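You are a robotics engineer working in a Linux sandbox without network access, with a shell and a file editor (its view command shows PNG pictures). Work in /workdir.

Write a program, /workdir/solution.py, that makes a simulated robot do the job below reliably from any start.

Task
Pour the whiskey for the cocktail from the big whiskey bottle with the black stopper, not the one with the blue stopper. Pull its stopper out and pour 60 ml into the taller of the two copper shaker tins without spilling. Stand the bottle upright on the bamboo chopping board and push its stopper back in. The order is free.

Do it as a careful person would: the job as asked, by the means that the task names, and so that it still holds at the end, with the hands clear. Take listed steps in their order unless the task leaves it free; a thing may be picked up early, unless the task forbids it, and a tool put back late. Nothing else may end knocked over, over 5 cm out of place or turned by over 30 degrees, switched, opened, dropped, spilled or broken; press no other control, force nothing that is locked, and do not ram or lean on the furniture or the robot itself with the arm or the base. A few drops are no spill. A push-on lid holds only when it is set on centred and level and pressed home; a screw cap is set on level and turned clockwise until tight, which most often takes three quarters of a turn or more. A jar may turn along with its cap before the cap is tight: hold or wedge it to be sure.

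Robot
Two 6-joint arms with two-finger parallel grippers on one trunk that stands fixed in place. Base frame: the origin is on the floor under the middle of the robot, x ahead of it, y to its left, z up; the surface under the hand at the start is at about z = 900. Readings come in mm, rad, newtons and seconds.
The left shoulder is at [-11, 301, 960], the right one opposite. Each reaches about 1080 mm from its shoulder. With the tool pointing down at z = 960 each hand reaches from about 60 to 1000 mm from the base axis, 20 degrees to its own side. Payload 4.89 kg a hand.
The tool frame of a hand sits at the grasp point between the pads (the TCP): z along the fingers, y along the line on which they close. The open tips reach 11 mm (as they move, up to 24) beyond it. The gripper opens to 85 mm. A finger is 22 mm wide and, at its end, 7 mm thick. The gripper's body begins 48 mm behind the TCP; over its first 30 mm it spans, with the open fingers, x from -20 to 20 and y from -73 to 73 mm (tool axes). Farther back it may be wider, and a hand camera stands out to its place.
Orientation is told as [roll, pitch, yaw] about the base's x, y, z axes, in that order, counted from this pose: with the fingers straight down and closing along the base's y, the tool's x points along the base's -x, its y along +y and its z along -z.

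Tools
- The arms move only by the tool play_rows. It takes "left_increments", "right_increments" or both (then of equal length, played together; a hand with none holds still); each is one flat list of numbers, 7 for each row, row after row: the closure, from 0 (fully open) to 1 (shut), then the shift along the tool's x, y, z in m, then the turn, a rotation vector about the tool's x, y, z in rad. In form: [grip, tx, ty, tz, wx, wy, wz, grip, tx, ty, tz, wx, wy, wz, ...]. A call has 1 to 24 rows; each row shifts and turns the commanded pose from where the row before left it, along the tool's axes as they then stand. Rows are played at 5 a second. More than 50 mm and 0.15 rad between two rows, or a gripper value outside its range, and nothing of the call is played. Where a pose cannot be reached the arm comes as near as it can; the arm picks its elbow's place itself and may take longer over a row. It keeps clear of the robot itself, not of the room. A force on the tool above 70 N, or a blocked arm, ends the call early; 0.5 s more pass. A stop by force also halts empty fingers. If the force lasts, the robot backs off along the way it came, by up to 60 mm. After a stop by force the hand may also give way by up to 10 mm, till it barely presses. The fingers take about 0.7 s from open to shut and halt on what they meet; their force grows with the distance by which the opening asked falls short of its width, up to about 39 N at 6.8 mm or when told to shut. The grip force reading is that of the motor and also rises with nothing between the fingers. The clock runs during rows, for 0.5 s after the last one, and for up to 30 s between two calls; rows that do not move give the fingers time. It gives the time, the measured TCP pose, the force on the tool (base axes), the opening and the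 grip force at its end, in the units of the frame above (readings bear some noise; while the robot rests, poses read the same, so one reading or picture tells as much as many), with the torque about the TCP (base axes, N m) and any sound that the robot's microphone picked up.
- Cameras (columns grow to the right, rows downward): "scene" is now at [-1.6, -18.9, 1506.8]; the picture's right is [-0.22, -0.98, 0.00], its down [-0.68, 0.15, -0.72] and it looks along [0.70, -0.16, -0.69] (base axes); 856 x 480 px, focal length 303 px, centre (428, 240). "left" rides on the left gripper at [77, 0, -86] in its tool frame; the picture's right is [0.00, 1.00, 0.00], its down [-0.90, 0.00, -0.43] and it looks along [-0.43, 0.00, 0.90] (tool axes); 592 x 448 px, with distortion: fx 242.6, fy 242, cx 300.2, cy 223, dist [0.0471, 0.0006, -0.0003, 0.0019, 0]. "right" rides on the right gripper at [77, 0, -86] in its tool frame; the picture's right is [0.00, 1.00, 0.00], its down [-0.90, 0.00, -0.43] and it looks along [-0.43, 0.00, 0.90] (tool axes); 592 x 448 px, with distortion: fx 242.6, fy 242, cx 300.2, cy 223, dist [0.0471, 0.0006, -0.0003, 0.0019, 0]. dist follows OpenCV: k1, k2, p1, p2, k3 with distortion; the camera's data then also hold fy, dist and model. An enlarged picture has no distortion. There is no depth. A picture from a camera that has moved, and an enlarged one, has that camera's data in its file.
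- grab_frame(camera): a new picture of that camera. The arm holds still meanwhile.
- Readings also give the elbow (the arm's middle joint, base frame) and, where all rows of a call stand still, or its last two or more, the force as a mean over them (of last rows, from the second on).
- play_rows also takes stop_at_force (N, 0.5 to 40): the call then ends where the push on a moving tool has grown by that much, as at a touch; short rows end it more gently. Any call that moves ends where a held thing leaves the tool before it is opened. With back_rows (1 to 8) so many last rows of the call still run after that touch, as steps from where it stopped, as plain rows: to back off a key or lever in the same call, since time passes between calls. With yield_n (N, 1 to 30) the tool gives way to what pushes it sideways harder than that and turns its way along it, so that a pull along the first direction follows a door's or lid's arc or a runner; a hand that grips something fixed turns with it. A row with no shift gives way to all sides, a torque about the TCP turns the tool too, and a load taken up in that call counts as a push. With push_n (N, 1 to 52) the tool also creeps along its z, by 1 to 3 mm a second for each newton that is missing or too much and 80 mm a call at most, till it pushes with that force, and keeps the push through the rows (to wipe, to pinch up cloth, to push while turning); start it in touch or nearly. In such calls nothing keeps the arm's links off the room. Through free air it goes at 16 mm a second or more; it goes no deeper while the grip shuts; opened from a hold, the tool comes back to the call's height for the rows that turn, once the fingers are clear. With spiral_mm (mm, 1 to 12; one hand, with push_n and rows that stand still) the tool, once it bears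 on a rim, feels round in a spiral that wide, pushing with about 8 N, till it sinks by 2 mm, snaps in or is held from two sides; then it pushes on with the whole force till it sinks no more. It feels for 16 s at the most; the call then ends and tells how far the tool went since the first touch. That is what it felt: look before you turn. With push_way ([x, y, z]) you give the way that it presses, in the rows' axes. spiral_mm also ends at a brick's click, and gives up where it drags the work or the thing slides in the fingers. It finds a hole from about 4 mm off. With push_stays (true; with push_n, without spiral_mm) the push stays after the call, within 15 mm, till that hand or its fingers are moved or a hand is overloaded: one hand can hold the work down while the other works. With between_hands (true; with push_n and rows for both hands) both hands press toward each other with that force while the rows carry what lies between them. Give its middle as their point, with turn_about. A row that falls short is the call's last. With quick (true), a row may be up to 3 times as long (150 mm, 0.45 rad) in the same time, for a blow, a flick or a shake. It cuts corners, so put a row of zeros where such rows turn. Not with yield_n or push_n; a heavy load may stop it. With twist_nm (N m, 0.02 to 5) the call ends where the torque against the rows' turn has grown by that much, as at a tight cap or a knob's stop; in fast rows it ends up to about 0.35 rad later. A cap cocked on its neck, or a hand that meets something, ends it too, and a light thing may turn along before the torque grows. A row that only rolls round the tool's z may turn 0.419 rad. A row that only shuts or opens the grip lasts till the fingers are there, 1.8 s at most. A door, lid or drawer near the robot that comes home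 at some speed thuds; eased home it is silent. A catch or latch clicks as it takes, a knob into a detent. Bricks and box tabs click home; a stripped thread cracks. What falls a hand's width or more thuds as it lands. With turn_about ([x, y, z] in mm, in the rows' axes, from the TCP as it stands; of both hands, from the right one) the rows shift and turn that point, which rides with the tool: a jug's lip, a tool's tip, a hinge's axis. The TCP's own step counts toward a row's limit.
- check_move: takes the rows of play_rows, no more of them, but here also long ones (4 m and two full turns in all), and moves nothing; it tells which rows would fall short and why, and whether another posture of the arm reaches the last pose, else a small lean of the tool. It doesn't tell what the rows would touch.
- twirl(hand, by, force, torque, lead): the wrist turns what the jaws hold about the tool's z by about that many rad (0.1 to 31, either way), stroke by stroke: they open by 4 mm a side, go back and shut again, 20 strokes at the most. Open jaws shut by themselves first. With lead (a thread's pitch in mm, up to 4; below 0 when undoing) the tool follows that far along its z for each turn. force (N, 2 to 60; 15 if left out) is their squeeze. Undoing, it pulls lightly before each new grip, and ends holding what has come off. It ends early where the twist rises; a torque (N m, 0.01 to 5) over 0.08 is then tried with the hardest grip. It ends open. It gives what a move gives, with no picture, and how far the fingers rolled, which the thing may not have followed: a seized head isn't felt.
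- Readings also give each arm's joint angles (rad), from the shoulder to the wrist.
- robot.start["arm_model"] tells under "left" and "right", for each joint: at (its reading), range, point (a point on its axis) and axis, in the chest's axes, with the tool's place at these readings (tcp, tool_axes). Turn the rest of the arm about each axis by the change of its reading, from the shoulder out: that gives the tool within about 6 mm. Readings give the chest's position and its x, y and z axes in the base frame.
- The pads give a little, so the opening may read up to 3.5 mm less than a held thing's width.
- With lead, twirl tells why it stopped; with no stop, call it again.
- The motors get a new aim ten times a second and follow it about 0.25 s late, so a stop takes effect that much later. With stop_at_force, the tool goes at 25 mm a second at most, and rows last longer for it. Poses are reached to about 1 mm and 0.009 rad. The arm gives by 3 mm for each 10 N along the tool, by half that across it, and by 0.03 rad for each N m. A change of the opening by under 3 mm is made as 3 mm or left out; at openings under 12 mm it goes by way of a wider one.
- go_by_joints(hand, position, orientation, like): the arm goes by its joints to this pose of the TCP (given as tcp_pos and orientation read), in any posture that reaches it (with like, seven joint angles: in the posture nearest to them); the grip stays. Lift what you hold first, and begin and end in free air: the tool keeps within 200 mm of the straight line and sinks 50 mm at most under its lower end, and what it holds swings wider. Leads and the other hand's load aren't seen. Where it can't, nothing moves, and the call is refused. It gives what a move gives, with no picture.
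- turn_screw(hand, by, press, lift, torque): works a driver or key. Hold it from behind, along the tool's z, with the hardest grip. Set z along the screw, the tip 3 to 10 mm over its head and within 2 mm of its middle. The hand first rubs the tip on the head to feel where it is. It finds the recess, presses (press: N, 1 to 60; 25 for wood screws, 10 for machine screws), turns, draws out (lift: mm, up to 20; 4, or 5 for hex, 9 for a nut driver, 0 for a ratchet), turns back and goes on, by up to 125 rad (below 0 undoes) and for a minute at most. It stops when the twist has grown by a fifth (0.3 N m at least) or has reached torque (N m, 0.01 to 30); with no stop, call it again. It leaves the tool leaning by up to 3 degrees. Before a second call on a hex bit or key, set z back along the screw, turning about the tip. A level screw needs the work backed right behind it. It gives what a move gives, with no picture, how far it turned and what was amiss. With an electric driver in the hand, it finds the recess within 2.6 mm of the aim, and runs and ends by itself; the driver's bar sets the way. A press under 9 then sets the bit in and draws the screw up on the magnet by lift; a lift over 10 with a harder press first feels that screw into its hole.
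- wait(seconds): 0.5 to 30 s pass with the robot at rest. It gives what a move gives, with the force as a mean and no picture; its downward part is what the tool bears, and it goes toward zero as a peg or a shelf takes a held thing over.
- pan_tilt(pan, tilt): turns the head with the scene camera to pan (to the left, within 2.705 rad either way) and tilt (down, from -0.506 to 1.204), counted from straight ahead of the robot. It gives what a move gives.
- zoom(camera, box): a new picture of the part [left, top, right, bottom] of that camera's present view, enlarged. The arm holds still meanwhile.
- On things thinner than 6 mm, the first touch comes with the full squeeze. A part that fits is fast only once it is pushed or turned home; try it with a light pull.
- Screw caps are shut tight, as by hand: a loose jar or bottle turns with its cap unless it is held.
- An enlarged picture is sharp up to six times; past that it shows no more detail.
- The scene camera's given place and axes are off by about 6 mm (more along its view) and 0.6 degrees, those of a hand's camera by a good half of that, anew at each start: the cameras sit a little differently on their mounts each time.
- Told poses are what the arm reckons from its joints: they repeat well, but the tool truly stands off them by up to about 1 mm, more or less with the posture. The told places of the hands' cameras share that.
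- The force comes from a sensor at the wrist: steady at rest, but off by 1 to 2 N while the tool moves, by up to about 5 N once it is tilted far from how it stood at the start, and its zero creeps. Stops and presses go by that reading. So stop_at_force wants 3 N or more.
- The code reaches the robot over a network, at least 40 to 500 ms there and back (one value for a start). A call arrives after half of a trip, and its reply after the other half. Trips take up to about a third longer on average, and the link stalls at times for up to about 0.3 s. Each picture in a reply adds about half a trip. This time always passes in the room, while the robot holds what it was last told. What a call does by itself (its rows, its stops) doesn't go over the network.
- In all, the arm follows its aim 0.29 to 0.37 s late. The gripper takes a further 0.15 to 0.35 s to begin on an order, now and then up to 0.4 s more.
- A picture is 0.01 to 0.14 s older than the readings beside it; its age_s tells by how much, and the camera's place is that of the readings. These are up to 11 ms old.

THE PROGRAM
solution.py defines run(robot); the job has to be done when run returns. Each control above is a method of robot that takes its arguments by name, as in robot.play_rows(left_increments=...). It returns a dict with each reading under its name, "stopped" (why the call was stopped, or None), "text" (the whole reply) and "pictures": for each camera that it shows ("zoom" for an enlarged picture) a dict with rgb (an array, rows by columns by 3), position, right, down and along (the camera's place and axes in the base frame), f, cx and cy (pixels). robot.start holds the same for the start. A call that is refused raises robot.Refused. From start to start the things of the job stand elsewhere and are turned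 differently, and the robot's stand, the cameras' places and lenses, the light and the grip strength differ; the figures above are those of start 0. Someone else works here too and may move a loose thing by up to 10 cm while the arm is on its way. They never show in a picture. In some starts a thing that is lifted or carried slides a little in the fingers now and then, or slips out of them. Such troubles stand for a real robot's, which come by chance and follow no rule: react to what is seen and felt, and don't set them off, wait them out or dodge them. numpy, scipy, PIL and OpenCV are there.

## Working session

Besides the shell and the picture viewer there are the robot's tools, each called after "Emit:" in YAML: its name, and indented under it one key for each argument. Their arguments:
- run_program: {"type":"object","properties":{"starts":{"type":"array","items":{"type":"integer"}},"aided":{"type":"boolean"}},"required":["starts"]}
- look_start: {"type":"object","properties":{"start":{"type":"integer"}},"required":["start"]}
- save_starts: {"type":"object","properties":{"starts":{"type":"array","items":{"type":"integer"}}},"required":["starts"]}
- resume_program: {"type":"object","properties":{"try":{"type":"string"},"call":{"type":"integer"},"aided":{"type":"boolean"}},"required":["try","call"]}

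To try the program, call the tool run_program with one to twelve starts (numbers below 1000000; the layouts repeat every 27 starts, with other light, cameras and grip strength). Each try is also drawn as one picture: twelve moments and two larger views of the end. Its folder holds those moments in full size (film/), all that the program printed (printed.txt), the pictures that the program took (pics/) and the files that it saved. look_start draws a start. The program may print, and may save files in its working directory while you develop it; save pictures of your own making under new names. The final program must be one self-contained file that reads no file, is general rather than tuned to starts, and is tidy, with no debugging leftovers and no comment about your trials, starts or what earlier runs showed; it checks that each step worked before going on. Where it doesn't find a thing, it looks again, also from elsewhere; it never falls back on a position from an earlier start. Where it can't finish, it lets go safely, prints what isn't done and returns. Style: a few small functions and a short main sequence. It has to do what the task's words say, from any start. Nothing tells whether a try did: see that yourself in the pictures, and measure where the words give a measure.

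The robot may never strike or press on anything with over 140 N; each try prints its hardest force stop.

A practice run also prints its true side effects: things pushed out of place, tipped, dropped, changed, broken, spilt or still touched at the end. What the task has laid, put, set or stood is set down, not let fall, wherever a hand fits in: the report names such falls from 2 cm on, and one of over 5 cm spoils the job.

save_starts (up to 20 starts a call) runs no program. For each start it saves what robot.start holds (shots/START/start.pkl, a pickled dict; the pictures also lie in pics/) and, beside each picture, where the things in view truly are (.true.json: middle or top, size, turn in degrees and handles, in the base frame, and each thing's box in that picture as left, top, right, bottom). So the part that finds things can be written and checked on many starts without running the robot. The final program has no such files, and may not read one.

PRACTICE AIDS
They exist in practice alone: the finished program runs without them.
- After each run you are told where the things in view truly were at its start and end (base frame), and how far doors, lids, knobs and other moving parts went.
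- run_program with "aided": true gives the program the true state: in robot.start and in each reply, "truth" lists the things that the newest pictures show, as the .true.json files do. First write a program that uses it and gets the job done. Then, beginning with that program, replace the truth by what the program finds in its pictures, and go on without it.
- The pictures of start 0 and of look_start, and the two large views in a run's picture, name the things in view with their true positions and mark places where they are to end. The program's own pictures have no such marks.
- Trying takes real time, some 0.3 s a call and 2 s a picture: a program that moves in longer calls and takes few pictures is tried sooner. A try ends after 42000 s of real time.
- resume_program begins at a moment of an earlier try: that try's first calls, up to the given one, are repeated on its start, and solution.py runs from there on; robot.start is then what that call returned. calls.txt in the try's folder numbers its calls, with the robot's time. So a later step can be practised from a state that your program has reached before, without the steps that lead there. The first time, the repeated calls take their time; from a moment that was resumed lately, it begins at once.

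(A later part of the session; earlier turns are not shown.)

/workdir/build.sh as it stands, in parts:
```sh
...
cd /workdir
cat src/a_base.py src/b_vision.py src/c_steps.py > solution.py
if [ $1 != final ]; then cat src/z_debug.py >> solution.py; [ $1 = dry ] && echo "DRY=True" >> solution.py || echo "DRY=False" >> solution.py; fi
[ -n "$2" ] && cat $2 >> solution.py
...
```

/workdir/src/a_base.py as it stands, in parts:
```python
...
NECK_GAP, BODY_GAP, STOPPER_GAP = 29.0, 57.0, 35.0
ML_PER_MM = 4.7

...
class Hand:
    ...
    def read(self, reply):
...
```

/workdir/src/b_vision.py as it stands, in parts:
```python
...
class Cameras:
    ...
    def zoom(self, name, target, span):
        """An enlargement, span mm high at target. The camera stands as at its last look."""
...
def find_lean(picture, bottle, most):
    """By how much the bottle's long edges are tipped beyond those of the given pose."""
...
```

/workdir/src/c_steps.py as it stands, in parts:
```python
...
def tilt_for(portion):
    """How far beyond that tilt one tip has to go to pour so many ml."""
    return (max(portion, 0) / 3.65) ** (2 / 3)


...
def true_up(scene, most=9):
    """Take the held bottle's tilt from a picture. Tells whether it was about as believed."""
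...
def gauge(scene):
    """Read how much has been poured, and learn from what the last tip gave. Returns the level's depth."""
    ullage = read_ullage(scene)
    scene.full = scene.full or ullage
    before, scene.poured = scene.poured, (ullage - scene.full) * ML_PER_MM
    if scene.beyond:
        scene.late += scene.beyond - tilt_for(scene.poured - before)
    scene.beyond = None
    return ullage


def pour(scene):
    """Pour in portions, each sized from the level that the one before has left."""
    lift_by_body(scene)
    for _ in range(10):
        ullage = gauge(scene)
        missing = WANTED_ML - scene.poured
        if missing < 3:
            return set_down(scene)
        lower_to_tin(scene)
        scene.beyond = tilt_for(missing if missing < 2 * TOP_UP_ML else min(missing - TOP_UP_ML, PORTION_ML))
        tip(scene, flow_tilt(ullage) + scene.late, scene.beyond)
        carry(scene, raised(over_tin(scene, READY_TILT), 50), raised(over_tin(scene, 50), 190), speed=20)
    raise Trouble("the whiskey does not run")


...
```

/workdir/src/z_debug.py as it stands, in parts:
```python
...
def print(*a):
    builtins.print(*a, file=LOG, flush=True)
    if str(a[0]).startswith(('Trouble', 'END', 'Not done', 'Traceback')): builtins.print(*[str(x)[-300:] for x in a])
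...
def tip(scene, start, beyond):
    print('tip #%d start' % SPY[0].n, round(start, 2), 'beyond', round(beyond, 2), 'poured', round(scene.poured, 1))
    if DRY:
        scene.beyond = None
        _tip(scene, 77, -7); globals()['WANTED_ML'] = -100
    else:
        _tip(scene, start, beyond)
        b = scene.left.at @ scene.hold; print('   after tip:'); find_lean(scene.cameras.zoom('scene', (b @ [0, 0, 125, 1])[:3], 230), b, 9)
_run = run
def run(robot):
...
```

```bash
cd /workdir && cut -c1-250 runs/043_start125/log.txt | grep -v "tin_stays\|outline" | sed -n '1,/read_ullage/p' | head -60
```

```text
find_eye_error #4-4 t=7.2 [ 2.2 -1.2  2.9]
survey #4-7 t=8.7 ('err', array([ 6., -9.]), [array([ 805., -218.,  900.]), array([ 610., -152.,  900.])])
plan_neck_grip #8-28 t=11.1 (-45, 22)
sight_bottle #29-31 t=19.5 (8.9, 'err', array([ 4. , -0.3]), ([939.0, -155.0, 1029.0], 131.0, 0))
sight_bottle #32-34 t=22.2 (3.0, 'err', array([1.5, 1.3]), ([939.0, -155.0, 1029.0], 131.0, 0))
   #36 t=27.3 play_rows {'stop_at_force': 6} left [937.8, -152.6, 1132.0] F [-0.3, -1.4, 1.7] gap 70.4 {}
   shut left 29.4 [ 0.  -0.9  2. ]
   #45 t=37.2 in left [ 40.8  -1.3 -94.5] tilt 0 yaw 131.0 gap 29.4
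   #51 t=48.6 in left [ 41.4   0.5 -96.2] tilt 0 yaw 72.0 gap 29.4
measure_turn #43-51 t=48.6 (-3.0, 'true', -4.0)
choose_place #51-54 t=50.5 (array([497.,  42., 918.]), -60, -57.0)
   #57 t=62.0 play_rows {'stop_at_force': 5} left [495.2, 42.8, 1181.8] F [-0.2, -1.5, -7.9] gap 29.4 {}
   #58 t=66.5 play_rows {'stop_at_force': 5} left [494.5, 43.3, 1151.2] F [-0.4, -1.3, -6.2] gap 29.4 {'stopped': 'stopped in row 19 touch'}
set_down #54-64 t=77.7 
sight_bottle #65-67 t=79.4 (2.5, 'err', array([0.6, 1.8]), ([494.0, 41.0, 1047.0], 119.0, 0))
locate_bottle #64-67 t=79.4 ('err', array([0.6, 1.8]))
   #69 t=86.2 play_rows {'stop_at_force': 5} left [484.5, 62.6, 1022.6] F [-0.3, -1.4, 2.0] gap 85.1 {}
   shut left 57.0 [-2.7 -1.7  4. ]
   #72 t=96.2 play_rows {'stop_at_force': 6} right [493.5, 42.6, 1196.6] F [-0.7, 0.8, 0.5] gap 85.1 {}
   shut right 34.9 [0.6 0.7 0.8]
   #74 t=102.4 play_rows {} right [493.2, 42.9, 1240.6] F [-0.7, 0.5, -0.8] gap 34.9 {'heard': 'pop'}
draw_stopper #1-75 t=107.2 
   #77 t=108.7 in left [14.9  0.3 31.9] tilt 0 yaw 120.0 gap 57.0
   #77 t=108.7 in right [19.   0.4  2.6] tilt 2 yaw 172.0 gap 34.6
   #81 t=115.7 play_rows {} left [483.4, 63.5, 1196.6] F [-0.2, -1.9, 1.3] gap 5.1 {'stopped': 'stopped in row 8 (left hand): the held thing left the tool; the commanded pose is now the measured one'}
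Trouble: the left hand did not get through (stopped in row 8 (left hand): the held thing left the tool; the commanded pose is now the measured one)
   shut left 0.0 [-0.1 -1.6  1.5]
   #88 t=129.9 in right [20.7 -0.   1. ] tilt 4 yaw 171.0 gap 34.6
find_eye_error #88-88 t=129.9 [ 1.3 -1.4  2.5]
survey #88-91 t=131.5 ('err', array([21., -2.]), [array([ 805., -218.,  900.]), array([ 610., -152.,  900.])])
plan_neck_grip #92-93 t=133.9 (-45, 30)
sight_bottle #94-96 t=137.9 (26.4, 'err', array([ 1.7, -0.6]), ([494.0, 48.0, 1047.0], 121.0, 0))
plan_neck_grip #96-97 t=137.9 (-45, 30)
sight_bottle #98-100 t=140.1 (1.2, 'err', array([ 2.8, -0.9]), ([494.0, 48.0, 1047.0], 121.0, 0))
sight_bottle #101-103 t=142.8 (3.5, 'err', array([0.1, 1.3]), ([494.0, 48.0, 1047.0], 121.0, 0))
   #105 t=148.1 play_rows {'stop_at_force': 6} left [492.2, 51.3, 1152.0] F [-0.2, -1.6, 1.8] gap 70.1 {}
   shut left 28.8 [-0.2 -2.   1.8]
   #111 t=157.5 in left [ 53.9  -0.7 -89.2] tilt 1 yaw 118.0 gap 28.5
   #117 t=166.8 in left [ 56.1  -0.3 -89.7] tilt 0 yaw 59.0 gap 28.5
measure_turn #109-117 t=166.8 (-16.0, 'true', -17.0)
choose_place #117-120 t=168.7 (array([497.,  42., 918.]), -60, -44.0)
   #124 t=181.6 play_rows {'stop_at_force': 5} left [495.5, 43.6, 1181.5] F [-0.2, -1.4, -8.2] gap 28.5 {}
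   #125 t=186.0 play_rows {'stop_at_force': 5} left [495.7, 43.1, 1152.7] F [0.3, -2.7, -6.3] gap 28.5 {'stopped': 'stopped in row 19 touch'}
set_down #120-131 t=196.9 
sight_bottle #132-134 t=199.1 (1.1, 'err', array([1. , 0.6]), ([497.0, 41.0, 1047.0], 119.0, 0))
locate_bottle #131-134 t=199.1 ('err', array([1. , 0.6]))
   #136 t=205.9 play_rows {'stop_at_force': 5} left [487.2, 60.4, 1023.3] F [-0.6, -1.4, 1.8] gap 85.1 {}
   shut left 57.0 [-1.2 -1.9  4.3]
   #139 t=209.8 in left [11.8 -1.  30.6] tilt 0 yaw 119.0 gap 57.0
read_ullage #146-151 t=226.0 ('ullage', 122.43, 'ml', 0.0, 'grip', array([-0.6,  0.6]), 0.6, 'hold', array([12.5,  0.9, 29.3]), 'true', array([13.4, -1.1, 30.9]))
```

```bash
cd /workdir && python3 - <<'EOF'
def sub(f,a,b):
    s=open(f).read(); assert s.count(a)==1,(f,a,s.count(a)); open(f,'w').write(s.replace(a,b))
C='src/c_steps.py'
sub(C,'''    if scene.beyond:
        scene.late += scene.beyond - tilt_for(scene.poured - before)
''','''    if scene.beyond:    # warily upward, as too much cannot be taken back
        scene.late += min(0.6 * (scene.beyond - tilt_for(scene.poured - before)), 0.3)
''')
sub(C,'''scene.late, scene.beyond)
''','''scene.late, scene.beyond)
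        if not true_up(scene):      # it has swung in the fingers, so this tip teaches nothing
            scene.beyond = None
''')
sub('src/a_base.py','ML_PER_MM = 4.7','ML_PER_MM = 4.8')
sub('src/z_debug.py',"""        b = scene.left.at @ scene.hold; print('   after tip:'); find_lean(scene.cameras.zoom('scene', (b @ [0, 0, 125, 1])[:3], 230), b, 9)
""","""        print('   after tip:')
""")
EOF
./build.sh wet; sed -n '/^# -* pouring/,$p' src/c_steps.py
```

```text
# ---------------------------------------------------------------- pouring

READY_TILT = 68.0       # short of pouring, however full the bottle is
PORTION_ML, TOP_UP_ML = 33.0, 6.0       # the largest portion, and what is left for the last


def flow_tilt(ullage):
    """The tilt at which whiskey starts to run when its level stands that far below the band."""
    return 78.7 + (ullage - 85.5) / 5.25


def tilt_for(portion):
    """How far beyond that tilt one tip has to go to pour so many ml."""
    return (max(portion, 0) / 3.65) ** (2 / 3)


def sight_band(scene, picture):
    """Where the head camera sees the front of the held bottle's band."""
    neck = (scene.left.at @ scene.hold @ [0, 0, BAND_Z, 1])[:3]
    band = find_band(picture, neck + np.cross(UP, sideways(picture, neck)) * BAND_WIDTH / 2, 60)
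    if band is None or abs(band[0][2] - neck[2]) > 40:
        raise Trouble("the bottle has slid far in the fingers")
    return band[0]


def lift_by_body(scene):
    take_body(scene)
    go_to_tin(scene)
    carry(scene, pose(scene.foot + UP * 25, scene.azimuth), speed=8)
    carry(scene, pose(scene.foot + UP * 200, scene.azimuth))
    neck = scene.foot + UP * (200 + BAND_Z)
    scene.cameras.turn_head(neck)
    sight_band(scene, scene.cameras.zoom("scene", neck, 220))


def read_ullage(scene):
    """Hold the bottle up straight, however it has slid. Returns the level's depth below the band."""
    left = scene.left
    for _ in range(3):
        carry(scene, pose(SHOW_AT, -90))
        scene.cameras.turn_head(SHOW_AT + UP * 110)
        left.rest()
        foot = (left.at @ scene.hold)[:3, 3]
        picture = scene.cameras.zoom("scene", foot + UP * 125, 350)
        band, edges = sight_band(scene, picture), find_outline(picture, foot, (25, 60))
        offset = (band - foot) @ sideways(picture, foot) - edges.mean()
        scale = scene.scale or outline_width(0, foot[0] - picture["position"][0]) / np.ptp(edges)
        neck = pose(true_place(picture, left.at, [foot[0], *band[1:]], scale), -90, np.degrees(-offset / (BAND_Z - 42)))
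        before, scene.hold = scene.hold, np.linalg.inv(left.at) @ neck @ pose(-UP * BAND_Z)
        if np.linalg.norm(turn_between(before, scene.hold)) < 0.025 and abs(before - scene.hold)[:3, 3].max() < 6:
            scene.scale = scale
            return scale * (band[2] - find_level(picture, foot, edges[0] + 0.45 * offset))
    raise Trouble("the bottle keeps sliding in the fingers")


def go_to_tin(scene):
    """Find the tall tin with the right hand's camera and bring that hand to watch it."""
    for shift in ([0, 0, 0], [60, 170, 0], [-60, -130, 0]):
        scene.right.move(pose(shift) @ PARKED)
        scene.tin = find_tin(scene.cameras.look("right"), [520, -280], 330)
        if scene.tin is not None:
            scene.right.move(pose(scene.tin + [60, -190, 250], 0, 90))
            tin_stays(scene)
            return
    raise Trouble("the tall shaker tin is not to be seen")


def tin_stays(scene):
    """Look at the tin again; tells whether it stands where it stood."""
    tin = find_tin(scene.cameras.look("right"), scene.tin, 150)
    if tin is None:
        raise Trouble("the tall shaker tin is not to be seen")
    before, scene.tin = scene.tin, tin
    return np.linalg.norm(tin - before) < 8


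def over_tin(scene, tilt):
    """The bottle's pose with its neck just over the tin's rim and its body clear of the other bottles."""
    azimuth = max((-90, -75, -60, -45), key=lambda a: min(
        off_line([*scene.neighbours, np.zeros(3)], scene.tin, -heading(a), 270).min(), 90))
    return pose(scene.tin - heading(azimuth) * TIN_RADIUS + UP * 38, azimuth, tilt) @ pose(-UP * (MOUTH_Z - 34))


def check_grip(scene):
    """A bottle that has slid far would swing or fall when tipped."""
    forward, _, upward = (np.linalg.inv(scene.hold) - SIDE_GRIP)[:3, 3]
    if forward < -11 or abs(upward) > 15 or abs(turn_in_fingers(scene)) > 6:
        raise Trouble("the bottle has slid far in the fingers")


def true_up(scene, most=9):
    """Take the held bottle's tilt from a picture. Tells whether it was about as believed."""
    bottle = scene.left.at @ scene.hold
    middle = (bottle @ [0, 0, 125, 1])[:3]
    scene.cameras.turn_head(middle)
    lean = find_lean(scene.cameras.zoom("scene", middle, 230), bottle, most)
    scene.hold = pose([0, 0, 0], 0, lean) @ scene.hold
    return abs(lean) < 1.5


def lower_to_tin(scene):
    """Bring the neck over the tin, tipped a little short of pouring."""
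    check_grip(scene)
    for _ in range(4):
        carry(scene, raised(over_tin(scene, 50), 190))
        if not tin_stays(scene):
            continue
        carry(scene, raised(over_tin(scene, READY_TILT), 50), over_tin(scene, READY_TILT), speed=18)
        for _ in range(3):
            steady = true_up(scene)
            check_grip(scene)
            if not tin_stays(scene):
                break
            if steady:
                return
            carry(scene, over_tin(scene, READY_TILT))
        carry(scene, raised(scene.left.at @ scene.hold, 130))
    raise Trouble("the tin or the bottle does not stay in its place")


def tip(scene, start, beyond):
    """Tip the bottle for a moment that far beyond the tilt at which it starts to run."""
    rise = (1 - np.cos(np.linspace(0, np.pi, 6))) / 2
    up = np.r_[np.linspace(READY_TILT, start - 8, 5)[:-1], start - 8 + (beyond + 8) * rise]
    places = [over_tin(scene, tilt) for tilt in np.r_[up[1:], [up[-1]] * 3, up[::-1]]]
    if scene.left.play([place @ np.linalg.inv(scene.hold) for place in places]):
        scene.left.go(places[0] @ np.linalg.inv(scene.hold))


def gauge(scene):
    """Read how much has been poured, and learn from what the last tip gave. Returns the level's depth."""
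    ullage = read_ullage(scene)
    scene.full = scene.full or ullage
    before, scene.poured = scene.poured, (ullage - scene.full) * ML_PER_MM
    if scene.beyond:    # warily upward, as too much cannot be taken back
        scene.late += min(0.6 * (scene.beyond - tilt_for(scene.poured - before)), 0.3)
    scene.beyond = None
    return ullage


def pour(scene):
    """Pour in portions, each sized from the level that the one before has left."""
    lift_by_body(scene)
    for _ in range(10):
        ullage = gauge(scene)
        missing = WANTED_ML - scene.poured
        if missing < 3:
            return set_down(scene)
        lower_to_tin(scene)
        scene.beyond = tilt_for(missing if missing < 2 * TOP_UP_ML else min(missing - TOP_UP_ML, PORTION_ML))
        tip(scene, flow_tilt(ullage) + scene.late, scene.beyond)
        if not true_up(scene):      # it has swung in the fingers, so this tip teaches nothing
            scene.beyond = None
        carry(scene, raised(over_tin(scene, READY_TILT), 50), raised(over_tin(scene, 50), 190), speed=20)
    raise Trouble("the whiskey does not run")


# ---------------------------------------------------------------- the job

def recover(scene):
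    """After a trouble: stand the bottle down if it is held, and bring both hands clear."""
    left, right = scene.left, scene.right
    if not scene.open:
        right.jaws(70)
    right.go(raised(right.aim, max(1265 - right.aim[2, 3], 0)), PARKED)
    if scene.hold is not None:
        left.jaws(0)
    if scene.hold is None or left.gap < 15:
        left.jaws(85)
        left.go(drawn_back(left.aim, 85))
        scene.hold, scene.ready = None, False
        scene.shunned.append(scene.azimuth)
        return
    offset = (left.at @ scene.hold)[:3, 3] - scene.foot
    if offset[2] > 20 and only_stopper_in(left):
        return take_over_stopper(scene)
    if np.linalg.norm(offset[:2]) > 30:
        left.go(raised(left.aim, np.clip(300 - offset[2], 0, 190)))
        if scene.ready:     # held by its body, it may have swung in the fingers
            carry(scene, pose(SHOW_AT, -90))
            with suppress(Trouble):
                true_up(scene, most=40)
    elif offset[2] < 3:
        return let_go(scene)
    set_down(scene, feel_from=300)


def lay_stopper_down(scene):
    """Put a stopper that has not gone back down on the counter."""
    right = scene.right
    right.move(PARKED)
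    low = pose(find_bare_counter(scene.cameras.look("right")) + UP * 70, 0, 90)
    right.move(raised(low, 200), low)
    if not right.feel(raised(low, -50), 4):
        raise Trouble("the counter was not felt under the stopper")
    right.jaws(50)
    right.go(raised(low, 200))


def attempt(scene, step):
    """Do a step, recovering and starting it afresh after a trouble. Tells whether it was done."""
    for _ in range(3 if step is recover else 12):
        try:
            step(scene)
            return True
        except (Trouble, scene.robot.Refused) as trouble:
            print("Trouble:", trouble)
            if step is not recover and not attempt(scene, recover):
                break
    return False


def run(robot):
    scene = Scene(robot)
    scene.right.go(PARKED, speed=32)
    opened = attempt(scene, draw_stopper)
    poured = opened and attempt(scene, pour)
    closed = opened and attempt(scene, push_stopper)
    if scene.open and scene.right.holds(STOPPER_GAP):
        attempt(scene, lay_stopper_down)
    print(f"Measured out: {scene.poured:.0f} ml.")
    if not poured:
        print(f"Not done: pouring {WANTED_ML:.0f} ml into the tall tin.")
    if not closed:
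        print("Not done: standing the bottle on the board with its stopper pushed back in.")
```

```bash
cd /workdir; cat build.sh; wc -l src/*.py; cat src/a_base.py
```

```text
#!/bin/bash
# build.sh dry|wet|final [extra]
cd /workdir
cat src/a_base.py src/b_vision.py src/c_steps.py > solution.py
if [ $1 != final ]; then cat src/z_debug.py >> solution.py; [ $1 = dry ] && echo "DRY=True" >> solution.py || echo "DRY=False" >> solution.py; fi
[ -n "$2" ] && cat $2 >> solution.py
python3 -m py_compile solution.py
  154 src/a_base.py
  301 src/b_vision.py
  589 src/c_steps.py
  100 src/z_debug.py
 1144 total
"""Pour 60 ml from the black-stoppered whiskey bottle into the tall shaker tin.

The left hand carries the bottle by its neck to the chopping board, takes it there by
its body and pours. The right hand draws the stopper, keeps it and pushes it back.
The amount is read from the level in the bottle, held up before the head camera.

Lengths are in mm and angles in degrees. A pose is a 4 x 4 matrix. A hand's pose has x
along the fingers and y along their closing line; the bottle's pose has its origin in
the middle of the foot, z up its axis and x along its wide side, away from the hand.
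"""
from contextlib import suppress
from itertools import product

import cv2
import numpy as np
from scipy.spatial.transform import Rotation

WANTED_ML = 60.0
COUNTER_Z, BOARD_Z = 900.0, 918.0
TIN_HEIGHT, TIN_RADIUS = 176.0, 45.5

# The bottle; heights are above its foot.
HALF_WIDTH, HALF_DEPTH, CORNER = 51.9, 29.0, 14.4
BAND_Z, BAND_WIDTH = 236.5, 28.5        # the green band round the neck
MOUTH_Z, STOPPER_TOP = 258.0, 274.0
STOPPER_OUTLINE = np.array([[9.5, 0], [9.5, -17.5], [17.5, -17.5], [17.5, -32.5],
                            [-17.5, -32.5], [-17.5, -17.5], [-9.5, -17.5], [-9.5, 0]])
CORK_REACH = 35.0                       # of the cork's tip beyond the grasp point
NECK_GAP, BODY_GAP, STOPPER_GAP = 29.0, 57.0, 35.0
ML_PER_MM = 4.8

UP = np.array([0.0, 0.0, 1.0])
HOUSING_CORNER = np.array([-108.0, 0.0, -101.0, 1.0])    # of a hand's camera, seen from the side
FINGER_OUTLINE = np.array([[0, 0], [7, 0], [24, 20], [0, 20]])    # of a tip, as its hand's camera sees it
TOOL_AXES = np.array([[0.0, 0.0, 1.0], [0.0, 1.0, 0.0], [-1.0, 0.0, 0.0]])


class Trouble(Exception):
    """A step did not work."""


# ---------------------------------------------------------------- poses and hands

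def heading(azimuth):
    return np.array([np.cos(np.radians(azimuth)), np.sin(np.radians(azimuth)), 0.0])


def pose(place, azimuth=0.0, pitch=0.0):
    """The pose at place, turned left by azimuth and then tipped forward by pitch."""
    out = np.eye(4)
    out[:3, :3] = Rotation.from_euler("ZY", [azimuth, pitch], degrees=True).as_matrix()
    out[:3, 3] = place
    return out


def raised(at, height):
    return pose(UP * height) @ at


def drawn_back(at, distance):
    return at @ pose([-distance, 0, 0])


def turn_between(a, b):
    return Rotation.from_matrix(a[:3, :3].T @ b[:3, :3]).as_rotvec()


def eased(poses, speed):
    """Poses for single rows along the given ones, starting and ending gently."""
    legs = list(zip(poses, poses[1:]))
    lengths = [max(np.linalg.norm(b[:3, 3] - a[:3, 3]), 300 * np.linalg.norm(turn_between(a, b)), 0.01)
               for a, b in legs]
    count = int(np.ceil(sum(lengths) / speed)) + 2
    steps = np.minimum(np.minimum(np.arange(count), np.arange(count)[::-1]) + 1, 3)
    out = []
    for t in np.interp(np.cumsum(steps) / steps.sum() * sum(lengths),
                       np.cumsum([0] + lengths), np.arange(len(poses))):
        leg = min(int(t), len(legs) - 1)
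        (a, b), part = legs[leg], t - leg
        between = a + (b - a) * part
        between[:3, :3] = a[:3, :3] @ Rotation.from_rotvec(turn_between(a, b) * part).as_matrix()
        out.append(between)
    return out


class Hand:
    """One arm: `at` is where it is, `aim` where it was last sent."""

    def __init__(self, robot, side):
        self.robot, self.side, self.aim, self.closure, self.heard = robot, side, None, 0.0, ""
        self.read(robot.start)

    def read(self, reply):
        self.at = pose(reply[self.side + "_tcp_pos"])
        turn = Rotation.from_euler("xyz", reply[self.side + "_orientation"]).as_matrix()
        self.at[:3, :3] = turn @ pose([0, 0, 0], 0, 90)[:3, :3]
        self.gap = reply[self.side + "_finger_gap"]
        self.heard += reply.get("heard") or ""
        self.force = np.array(reply.get(self.side + "_mean force", reply[self.side + "_force"]))
        if (self.aim is None or reply["stopped"] or np.abs(self.at - self.aim)[:3, 3].max() > 2.5
                or np.linalg.norm(turn_between(self.at, self.aim)) > 0.025):
            self.aim = self.at.copy()
        return reply

    def rows(self, poses):
        numbers = []
        for a, b in zip([self.aim] + poses, poses):
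            shift = a[:3, :3].T @ (b[:3, 3] - a[:3, 3]) / 1000
            numbers += [self.closure, *(shift @ TOOL_AXES), *(turn_between(a, b) @ TOOL_AXES)]
        return {self.side + "_increments": [float(n) for n in numbers]}

    def play(self, poses, **feel):
        """One row for each pose. Returns why the hand stopped early, or None."""
        for first in range(0, len(poses), 24):
            part = poses[first:first + 24]
            reply = self.robot.play_rows(**self.rows(part), **feel)
            self.aim = part[-1]
            if self.read(reply)["stopped"]:
                return reply["stopped"]
        return None

    def go(self, *poses, speed=25.0):
        """Go as near to the last pose as the arm gets."""
        return self.play(eased([self.aim, *poses], speed))

    def move(self, *poses, speed=32.0):
        """Go through free air; speed is in mm a row."""
        stopped = self.go(*poses, speed=speed)
        if stopped or np.linalg.norm(self.at[:3, 3] - poses[-1][:3, 3]) > 8:
            raise Trouble(f"the {self.side} hand did not get through ({stopped or 'out of reach'})")

    def feel(self, goal, force, speed=2.5):
        """Go toward goal until something is touched; tells whether it was."""
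        start = self.aim
        stopped = self.play(eased([start, goal], speed), stop_at_force=force)
        if stopped and "arm was blocked" in stopped:
            self.go(start, speed=8)
            raise Trouble(f"the {self.side} arm met something")
        return stopped is not None

    def reaches(self, *poses):
        return "every row is in reach" in self.robot.check_move(**self.rows(list(poses)))["text"]

    def jaws(self, opening):
        self.closure = max(1 - opening / 85, 0)
        self.play([self.aim] * 2)

    def holds(self, width):
        return self.closure == 1 and abs(self.gap - width) < 3.5

    def rest(self, seconds=0.5):
        self.read(self.robot.wait(seconds=seconds))
```

```bash
cd /workdir; cat src/b_vision.py
```

```text
# ---------------------------------------------------------------- pictures

def pixels(picture, points):
    offset = np.asarray(points, float) - picture["position"]
    depth = np.maximum(offset @ picture["along"], 1.0)
    x, y = offset @ picture["right"] / depth, offset @ picture["down"] / depth
    if "dist" in picture:
        k1, k2, p1, p2, _ = picture["dist"]
        r2 = x * x + y * y
        bulge = 1 + r2 * (k1 + r2 * k2)
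        x, y = (x * bulge + 2 * p1 * x * y + p2 * (r2 + 2 * x * x),
                y * bulge + 2 * p2 * x * y + p1 * (r2 + 2 * y * y))
    return picture["cx"] + picture["f"] * x, picture["cy"] + picture.get("fy", picture["f"]) * y


def sample(picture, image, points):
    """The values of an image of the picture's size at a grid of points in the room."""
    u, v = pixels(picture, points)
    return cv2.remap(image, u.astype(np.float32), v.astype(np.float32), cv2.INTER_LINEAR)


def grid(origin, across, columns, down, rows):
    return origin + np.asarray(columns)[None, :, None] * across + np.asarray(rows)[:, None, None] * down


def level_grid(xs, ys, height):
    return grid(UP * height, heading(0), xs, heading(90), ys)


def sideways(picture, points):
    """The level direction square to the camera's line of sight, to its left."""
    left = np.cross(UP, points - picture["position"])
    return left / np.linalg.norm(left, axis=-1, keepdims=True)


def ramp(values, low, high):
    return np.clip((values - low) / (high - low), 0, 1).astype(np.float32)


def tints(colour):
    """How far each pixel has each of the colours that tell the things apart, 0 to 1."""
    red, green, blue = np.moveaxis(colour, -1, 0)
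    total = red + green + blue + 0.08
    out = {"green": (ramp((green - red) / total, 0.02, 0.10) * ramp((green - blue) / total, -0.05, -0.01)
                     * ramp((blue - red) / total, -0.04, 0.0)),     # the band's, not that of leaves
           "blue": ramp((blue - green) / total, 0.04, 0.12),
           "amber": ramp((red - blue) / total, 0.10, 0.34),
           "white": ramp(colour.min(-1), 0.45, 0.7)}
    out["black"] = ramp(colour.max(-1), 0.45, 0.28) * (1 - out["blue"]) * (1 - out["amber"])
    return out


class Cameras:
    """Takes pictures and adds "colour", balanced so that the marble top is white."""

    def __init__(self, robot):
        self.robot, self.white, self.last = robot, {}, {}
        for name, picture in robot.start["pictures"].items():
            rgb = picture["rgb"].reshape(-1, 3).astype(np.float32)
            rgb = rgb[rgb.max(1) < 252]
            self.white[name] = np.median(rgb[rgb.min(1) >= np.percentile(rgb.min(1), 85)], axis=0)

    def balanced(self, name, picture):
        return dict(picture, colour=picture["rgb"].astype(np.float32) / self.white[name])

    def look(self, name):
        self.last[name] = self.balanced(name, self.robot.grab_frame(camera=name)["pictures"][name])
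        return self.last[name]

    def turn_head(self, target):
        x, y, z = np.asarray(target) - UP * 1550
        self.robot.pan_tilt(pan=float(np.arctan2(y, x)), tilt=float(np.arctan2(-z, np.hypot(x, y))))
        return self.look("scene")

    def zoom(self, name, target, span):
        """An enlargement, span mm high at target. The camera stands as at its last look."""
        picture = self.last[name]
        size = np.array(picture["rgb"].shape[1::-1])
        share = span / np.linalg.norm(target - picture["position"]) * picture["f"] / size[1]
        half = size / 2 * np.clip(share, 1 / 6, 0.9)
        middle = np.clip(pixels(picture, target), half, size - half)
        box = [int(n) for n in (*(middle - half), *(middle + half))]
        return self.balanced(name, self.robot.zoom(camera=name, box=box)["pictures"]["zoom"])


# ---------------------------------------------------------------- finding things

# What a bottle looks like from the side, part by part: its tint, its height,
# offsets from the axis where that tint is, and offsets where it is not.
OPEN_RYE = [("green", 232, (-10, 0, 10), (-24, 24)), ("not green", 268, (-8, 0, 8), ()),
            ("not green", 200, (-12, 0, 12), ()), ("not green", 175, (-20, 0, 20), ())]
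RYE = [("black", 268, (-11, 0, 11), (-28, 28)), *OPEN_RYE]
WHEAT = [("blue", 268, (-11, 0, 11), (-28, 28)), ("blue", 232, (-10, 0, 10), (-24, 24))]
BITTERS = [("black", 164, (-8, 0, 8), (-24, 24)), ("black", 112, (-16, 0, 16), (-36, 36)),
           ("not green", 112, (-16, 0, 16), ()), ("white", 50, (-14, 0, 14), ())]


def find_bottle(picture, parts):
    """Roughly where the foot of such a bottle stands, or None."""
    feet = level_grid(np.arange(350, 1100, 5.0), np.arange(-500, 350, 3.0), COUNTER_Z)
    left, tint, score = sideways(picture, feet), tints(picture["colour"]), 1
    tint["green"] = cv2.morphologyEx(tint["green"], cv2.MORPH_CLOSE, np.ones((5, 5)))
    tint["not green"] = 1 - tint["green"]
    for name, height, inside, outside in parts:
        shown = [sample(picture, tint[name], feet + UP * height + left * offset) for offset in inside + outside]
        part = np.mean(shown[:len(inside)], axis=0) - sum(shown[len(inside):]) / 2.5
        score = score * np.clip(part + 0.1 * (name == "white"), 0, 1) ** 0.5
    score = cv2.GaussianBlur(score, (0, 0), 1.0)
    return feet[np.unravel_index(score.argmax(), score.shape)] if score.max() > 0.3 else None


def span_of(profile, places, level):
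    """The first and the last place where the profile passes level."""
    above = np.flatnonzero(profile > level)
    if len(above) == 0 or above[0] == 0 or above[-1] == len(profile) - 1:
        return None
    return np.array([np.interp(level, profile[[outer, inner]], places[[outer, inner]])
                     for outer, inner in ((above[0] - 1, above[0]), (above[-1] + 1, above[-1]))])


def find_band(picture, near, reach, stoppered=False):
    """The middle and the width of the neck's band as seen in the upright plane through near."""
    left = sideways(picture, near)
    across, heights = np.arange(-reach, reach, 0.33), np.arange(-55, 75, 0.33)
    colour = sample(picture, picture["colour"], grid(near, left, across, UP, heights))
    tint = tints(cv2.GaussianBlur(colour, (0, 0), 1))
    mask = cv2.morphologyEx((tint["green"] > 0.5).astype(np.uint8), cv2.MORPH_OPEN, np.ones((5, 5)))
    mask = cv2.morphologyEx(mask, cv2.MORPH_CLOSE, np.ones((31, 13)))
    found = []
    for x, y, w, h, area in cv2.connectedComponentsWithStats(mask)[2][1:]:
        if not (45 < w < 170 and 0.4 < h / w < 1.0 and area > 0.6 * w * h) or x < 22 or y < 10:
            continue
        head = tint["black"][y + h // 2 + w: y + h // 2 + int(1.25 * w), x:x + w]
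        if stoppered and (head.size == 0 or head.mean() < 0.5):
            continue
        columns, rows = slice(x - 22, x + w + 22), slice(y - 10, y + h + 10)
        excess = np.maximum(colour[rows, columns, 1] - colour[rows, columns, 0], 0) * (tint["green"][rows, columns] > 0)
        wide = np.percentile(excess, 75, axis=0)
        tall = np.percentile(excess[:, 22 + w // 5:22 + w - w // 5], 75, axis=1)
        sides = span_of(wide, across[columns], 0.4 * np.median(wide[22:-22]))
        ends = span_of(tall, heights[rows], 0.5 * np.median(tall[10:-10]))
        if sides is not None and ends is not None:
            found.append((near + left * sides.mean() + UP * ends.mean(), sides[1] - sides[0]))
    return min(found, key=lambda band: np.linalg.norm(band[0] - near), default=None)


def find_outline(picture, foot, heights):
    """The bottle's right and left edge between those heights, as offsets from its axis."""
    across = np.arange(-88, 88, 0.25)
    strip = sample(picture, picture["colour"],
                   grid(foot, sideways(picture, foot), across, UP, np.arange(*heights)))
    profile = cv2.GaussianBlur(strip.mean(0, keepdims=True), (0, 0), 1.5)[0]
    edges = span_of(np.abs(np.gradient(profile, across, axis=0)).max(1), across, 0.025)
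    if edges is None:
        raise Trouble("the bottle's outline is not to be seen")
    return edges


def outline_width(slant, distance):
    """How wide the bottle looks from that far when its wide side is turned by slant."""
    cos, sin, edges = np.cos(np.radians(slant)), np.sin(np.radians(slant)), []
    for x, y in np.array([[1, 1], [1, -1], [-1, 1], [-1, -1]]) * [HALF_WIDTH - CORNER, HALF_DEPTH - CORNER]:
        edges += [(x * cos - y * sin + side) * distance / (distance + x * sin + y * cos) for side in (-CORNER, CORNER)]
    return np.ptp(edges, axis=0)


def find_level(picture, foot, edge):
    """The height of the whiskey, read just inside the bottle's right edge, beside the label."""
    left = sideways(picture, foot)
    heights = np.arange(40, 200, 0.1)
    front = foot + np.cross(UP, left) * (HALF_DEPTH - 4.5)
    strip = sample(picture, picture["colour"], grid(front, left, 0.95 * edge + np.arange(3, 8, 0.25), UP, heights))
    red, _, blue = np.moveaxis(strip, -1, 0)
    amber = ((red - blue) / (strip.sum(-1) + 0.3)).mean(1)
    step = np.argmax(np.cumsum(amber - (amber[:200].mean() + amber[-200:].mean()) / 2))
    if not 60 < step < len(heights) - 60 or amber[step - 50:step].mean() < amber[step:step + 50].mean() + 0.08:
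        raise Trouble("the whiskey's level is not to be seen")
    below, above = amber[step - 45:step - 20].mean(), amber[step + 20:step + 45].mean()
    return foot[2] + heights[step - 20] + 0.1 * ramp(amber[step - 20:step + 20], above, below).sum()


def true_place(picture, hand, seen, scale):
    """Where a point seen beside the hand truly is, reckoned from the lowest corner of its camera's housing."""
    offsets = np.arange(-35, 35, 0.5)
    corner = (hand @ HOUSING_CORNER)[:3]
    shade = sample(picture, picture["colour"], grid(corner, hand[:3, 0], offsets, hand[:3, 2], offsets)).mean(-1)
    dark = np.argwhere(cv2.GaussianBlur(shade, (0, 0), 1) < 0.6 * np.median(shade[:8]))
    if len(dark) < 100:
        raise Trouble("the hand is not to be seen")
    up, forward = offsets[0] + 0.5 * dark[:6].mean(0)
    return corner + (seen - corner - forward * hand[:3, 0] - up * hand[:3, 2]) * scale


def find_lean(picture, bottle, most):
    """By how much the bottle's long edges are tipped beyond those of the given pose."""
    leans, across, along = np.linspace(-most, most, 181), np.arange(-120, 62, 0.4), np.arange(-75.0, 75.0)
    sharpness = []
    for lean in leans:
        face = bottle @ pose([0, -HALF_DEPTH, 90], 0, lean)
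        strip = sample(picture, picture["colour"], grid(face[:3, 3], face[:3, 0], across, face[:3, 2], along))
        sharpness.append(np.square(np.diff(strip.mean(0), axis=0)).sum())
    if max(sharpness) < 2 * np.median(sharpness):
        raise Trouble("the bottle's edges are not to be seen")
    return leans[cv2.GaussianBlur(np.array([sharpness]), (0, 0), 2).argmax()]


def fit_outline(solid, corners, size):
    """How well a polygon, drawn in a patch of that size, fits at best, and the patch's column and row there."""
    shape = cv2.fillPoly(np.zeros(size, np.float32), [np.round(corners * 16).astype(np.int32)], 1, shift=4)
    edges = shape - cv2.GaussianBlur(shape, (0, 0), 4)
    _, fit, _, place = cv2.minMaxLoc(cv2.matchTemplate(solid, edges, cv2.TM_CCORR))
    return fit / np.maximum(edges, 0).sum(), *place


def find_eye_error(picture, hand):
    """How far an open hand's camera sits off its told place, in the hand's axes, from the fingertips; or None."""
    step, middle, tips = 0.2, (hand @ [8, 0, -11, 1])[:3], []
    offsets = np.arange(-18, 30, step)
    for outward in (-hand[:3, 1], hand[:3, 1]):
        plane = grid(middle + outward * 42.5, outward, offsets, hand[:3, 2], offsets)
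        solid = ramp(sample(picture, picture["colour"], plane).max(-1), 0.85, 0.35)
        fit, column, row = fit_outline(solid, FINGER_OUTLINE / step + 25, (100, 110))
        if fit < 0.25:
            return None
        tips.append(plane[row + 25, column + 25])
    _, gap, skew = (tips[1] - tips[0]) @ hand[:3, :3]
    eye = middle - (np.mean(tips, axis=0) - picture["position"]) * 85 / gap
    return (eye - picture["position"]) @ hand[:3, :3] if abs(skew) < 1.2 else None


def find_cork(picture, hand):
    """The pose of the cork's tip in a hand that is seen along its closing line, before the wall."""
    step = 0.25
    across, along = np.arange(-58, 58, step), np.arange(-40, 75, step)
    colour = sample(picture, picture["colour"], grid(hand[:3, 3], hand[:3, 2], across, hand[:3, 0], along))
    wall = np.linspace(colour[:, :15].mean(1), colour[:, -15:].mean(1), len(across), axis=1)
    solid = ramp((np.abs(colour - wall) / (wall + 0.02)).max(-1), 0.08, 0.25)
    solid = cv2.morphologyEx(solid, cv2.MORPH_CLOSE, np.ones((7, 7)))
    tip, fits = np.array([140, 220]), []
    for lean in np.arange(-25, 25.1, 0.5):
        corners = STOPPER_OUTLINE @ pose([0, 0, 0], lean)[:2, :2] / step + tip
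        fits.append((*fit_outline(solid, corners, (250, 280)), lean))
    fit, *corner, lean = max(fits)
    column, row = tip + corner
    finger = span_of(solid[row - 190:row - 160].mean(0), across, 0.9)
    if finger is None or fit < 0.25 or abs(across[column] - finger.mean()) > 14:
        raise Trouble("the stopper is not to be seen between the fingers")
    return pose([CORK_REACH, 0, across[column] - finger.mean()], 0, -90 - lean)


def rim_scores(picture, middles):
    """How well a dark mouth of the tall tin's size and height shows at each of these places."""
    shade = np.log(cv2.GaussianBlur(picture["colour"].mean(-1), (0, 0), 0.6) + 0.05)
    seen = np.ones_like(shade)
    steps = []
    for way in map(heading, range(0, 360, 10)):
        outside, inside = middles + way * (TIN_RADIUS + 2), middles + way * (TIN_RADIUS - 4)
        step = sample(picture, shade, outside) - sample(picture, shade, inside)
        steps.append(ramp(step, 0, 0.8) * sample(picture, seen, outside))
    return np.mean(steps, axis=0)


def find_tin(picture, near, reach):
    """The middle of the tall tin's rim, or None."""
    for half, step in ((reach, 3.0), (6, 0.5)):
        offsets = np.arange(-half, half + step, step)
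        middles = level_grid(near[0] + offsets, near[1] + offsets, COUNTER_Z + TIN_HEIGHT)
        scores = cv2.GaussianBlur(rim_scores(picture, middles), (0, 0), 1 / step)
        near = middles[np.unravel_index(scores.argmax(), scores.shape)]
    return near if scores.max() > 0.55 else None


def find_board(picture):
    """Places on the board with room for the bottle's foot, their room, and what lies on the board."""
    step = 3.0
    places = level_grid(np.arange(290, 900, step), np.arange(-300, 550, step), BOARD_Z)
    colour = cv2.GaussianBlur(sample(picture, picture["colour"], places), (0, 0), 1.5) + 0.03
    red, green, blue = np.moveaxis(colour, -1, 0)
    wood = ((blue < 0.6 * red) & (green > 0.55 * red) & (green < 0.85 * red) & (red > 0.4)).astype(np.uint8)
    count, labels, stats, _ = cv2.connectedComponentsWithStats(cv2.morphologyEx(wood, cv2.MORPH_OPEN, np.ones((9, 9))))
    if count < 2 or stats[1:, 4].max() * step ** 2 < 40000:
        return None
    board = labels == 1 + stats[1:, 4].argmax()
    hues = np.log(np.dstack([red, (green / red) ** 3, blue / red]))
    bare = board & (np.abs(hues - np.median(hues[board], axis=0)).max(-1) < 0.3)
    whole = cv2.fillConvexPoly(np.zeros_like(wood), cv2.convexHull(cv2.findNonZero(board.astype(np.uint8))), 1)
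    clutter = (cv2.erode(whole, np.ones((11, 11))) > 0) & ~bare
    clutter = cv2.morphologyEx(clutter.astype(np.uint8), cv2.MORPH_OPEN, np.ones((3, 3))) > 0
    room = cv2.distanceTransform(((whole > 0) & ~clutter).astype(np.uint8), cv2.DIST_L2, 5) * step
    roomy = room[::3, ::3] > 60
    return places[::3, ::3][roomy], room[::3, ::3][roomy], places[::3, ::3][clutter[::3, ::3]]


def find_bare_counter(picture):
    """The middle of the widest stretch of bare marble before the right arm."""
    places = level_grid(np.arange(380, 800, 3.0), np.arange(-700, -280, 3.0), COUNTER_Z)
    bare = sample(picture, tints(picture["colour"])["white"], places) > 0.3
    room = cv2.distanceTransform(np.pad(bare, 1).astype(np.uint8), cv2.DIST_L2, 5)[1:-1, 1:-1]
    return places[np.unravel_index(room.argmax(), room.shape)]
```

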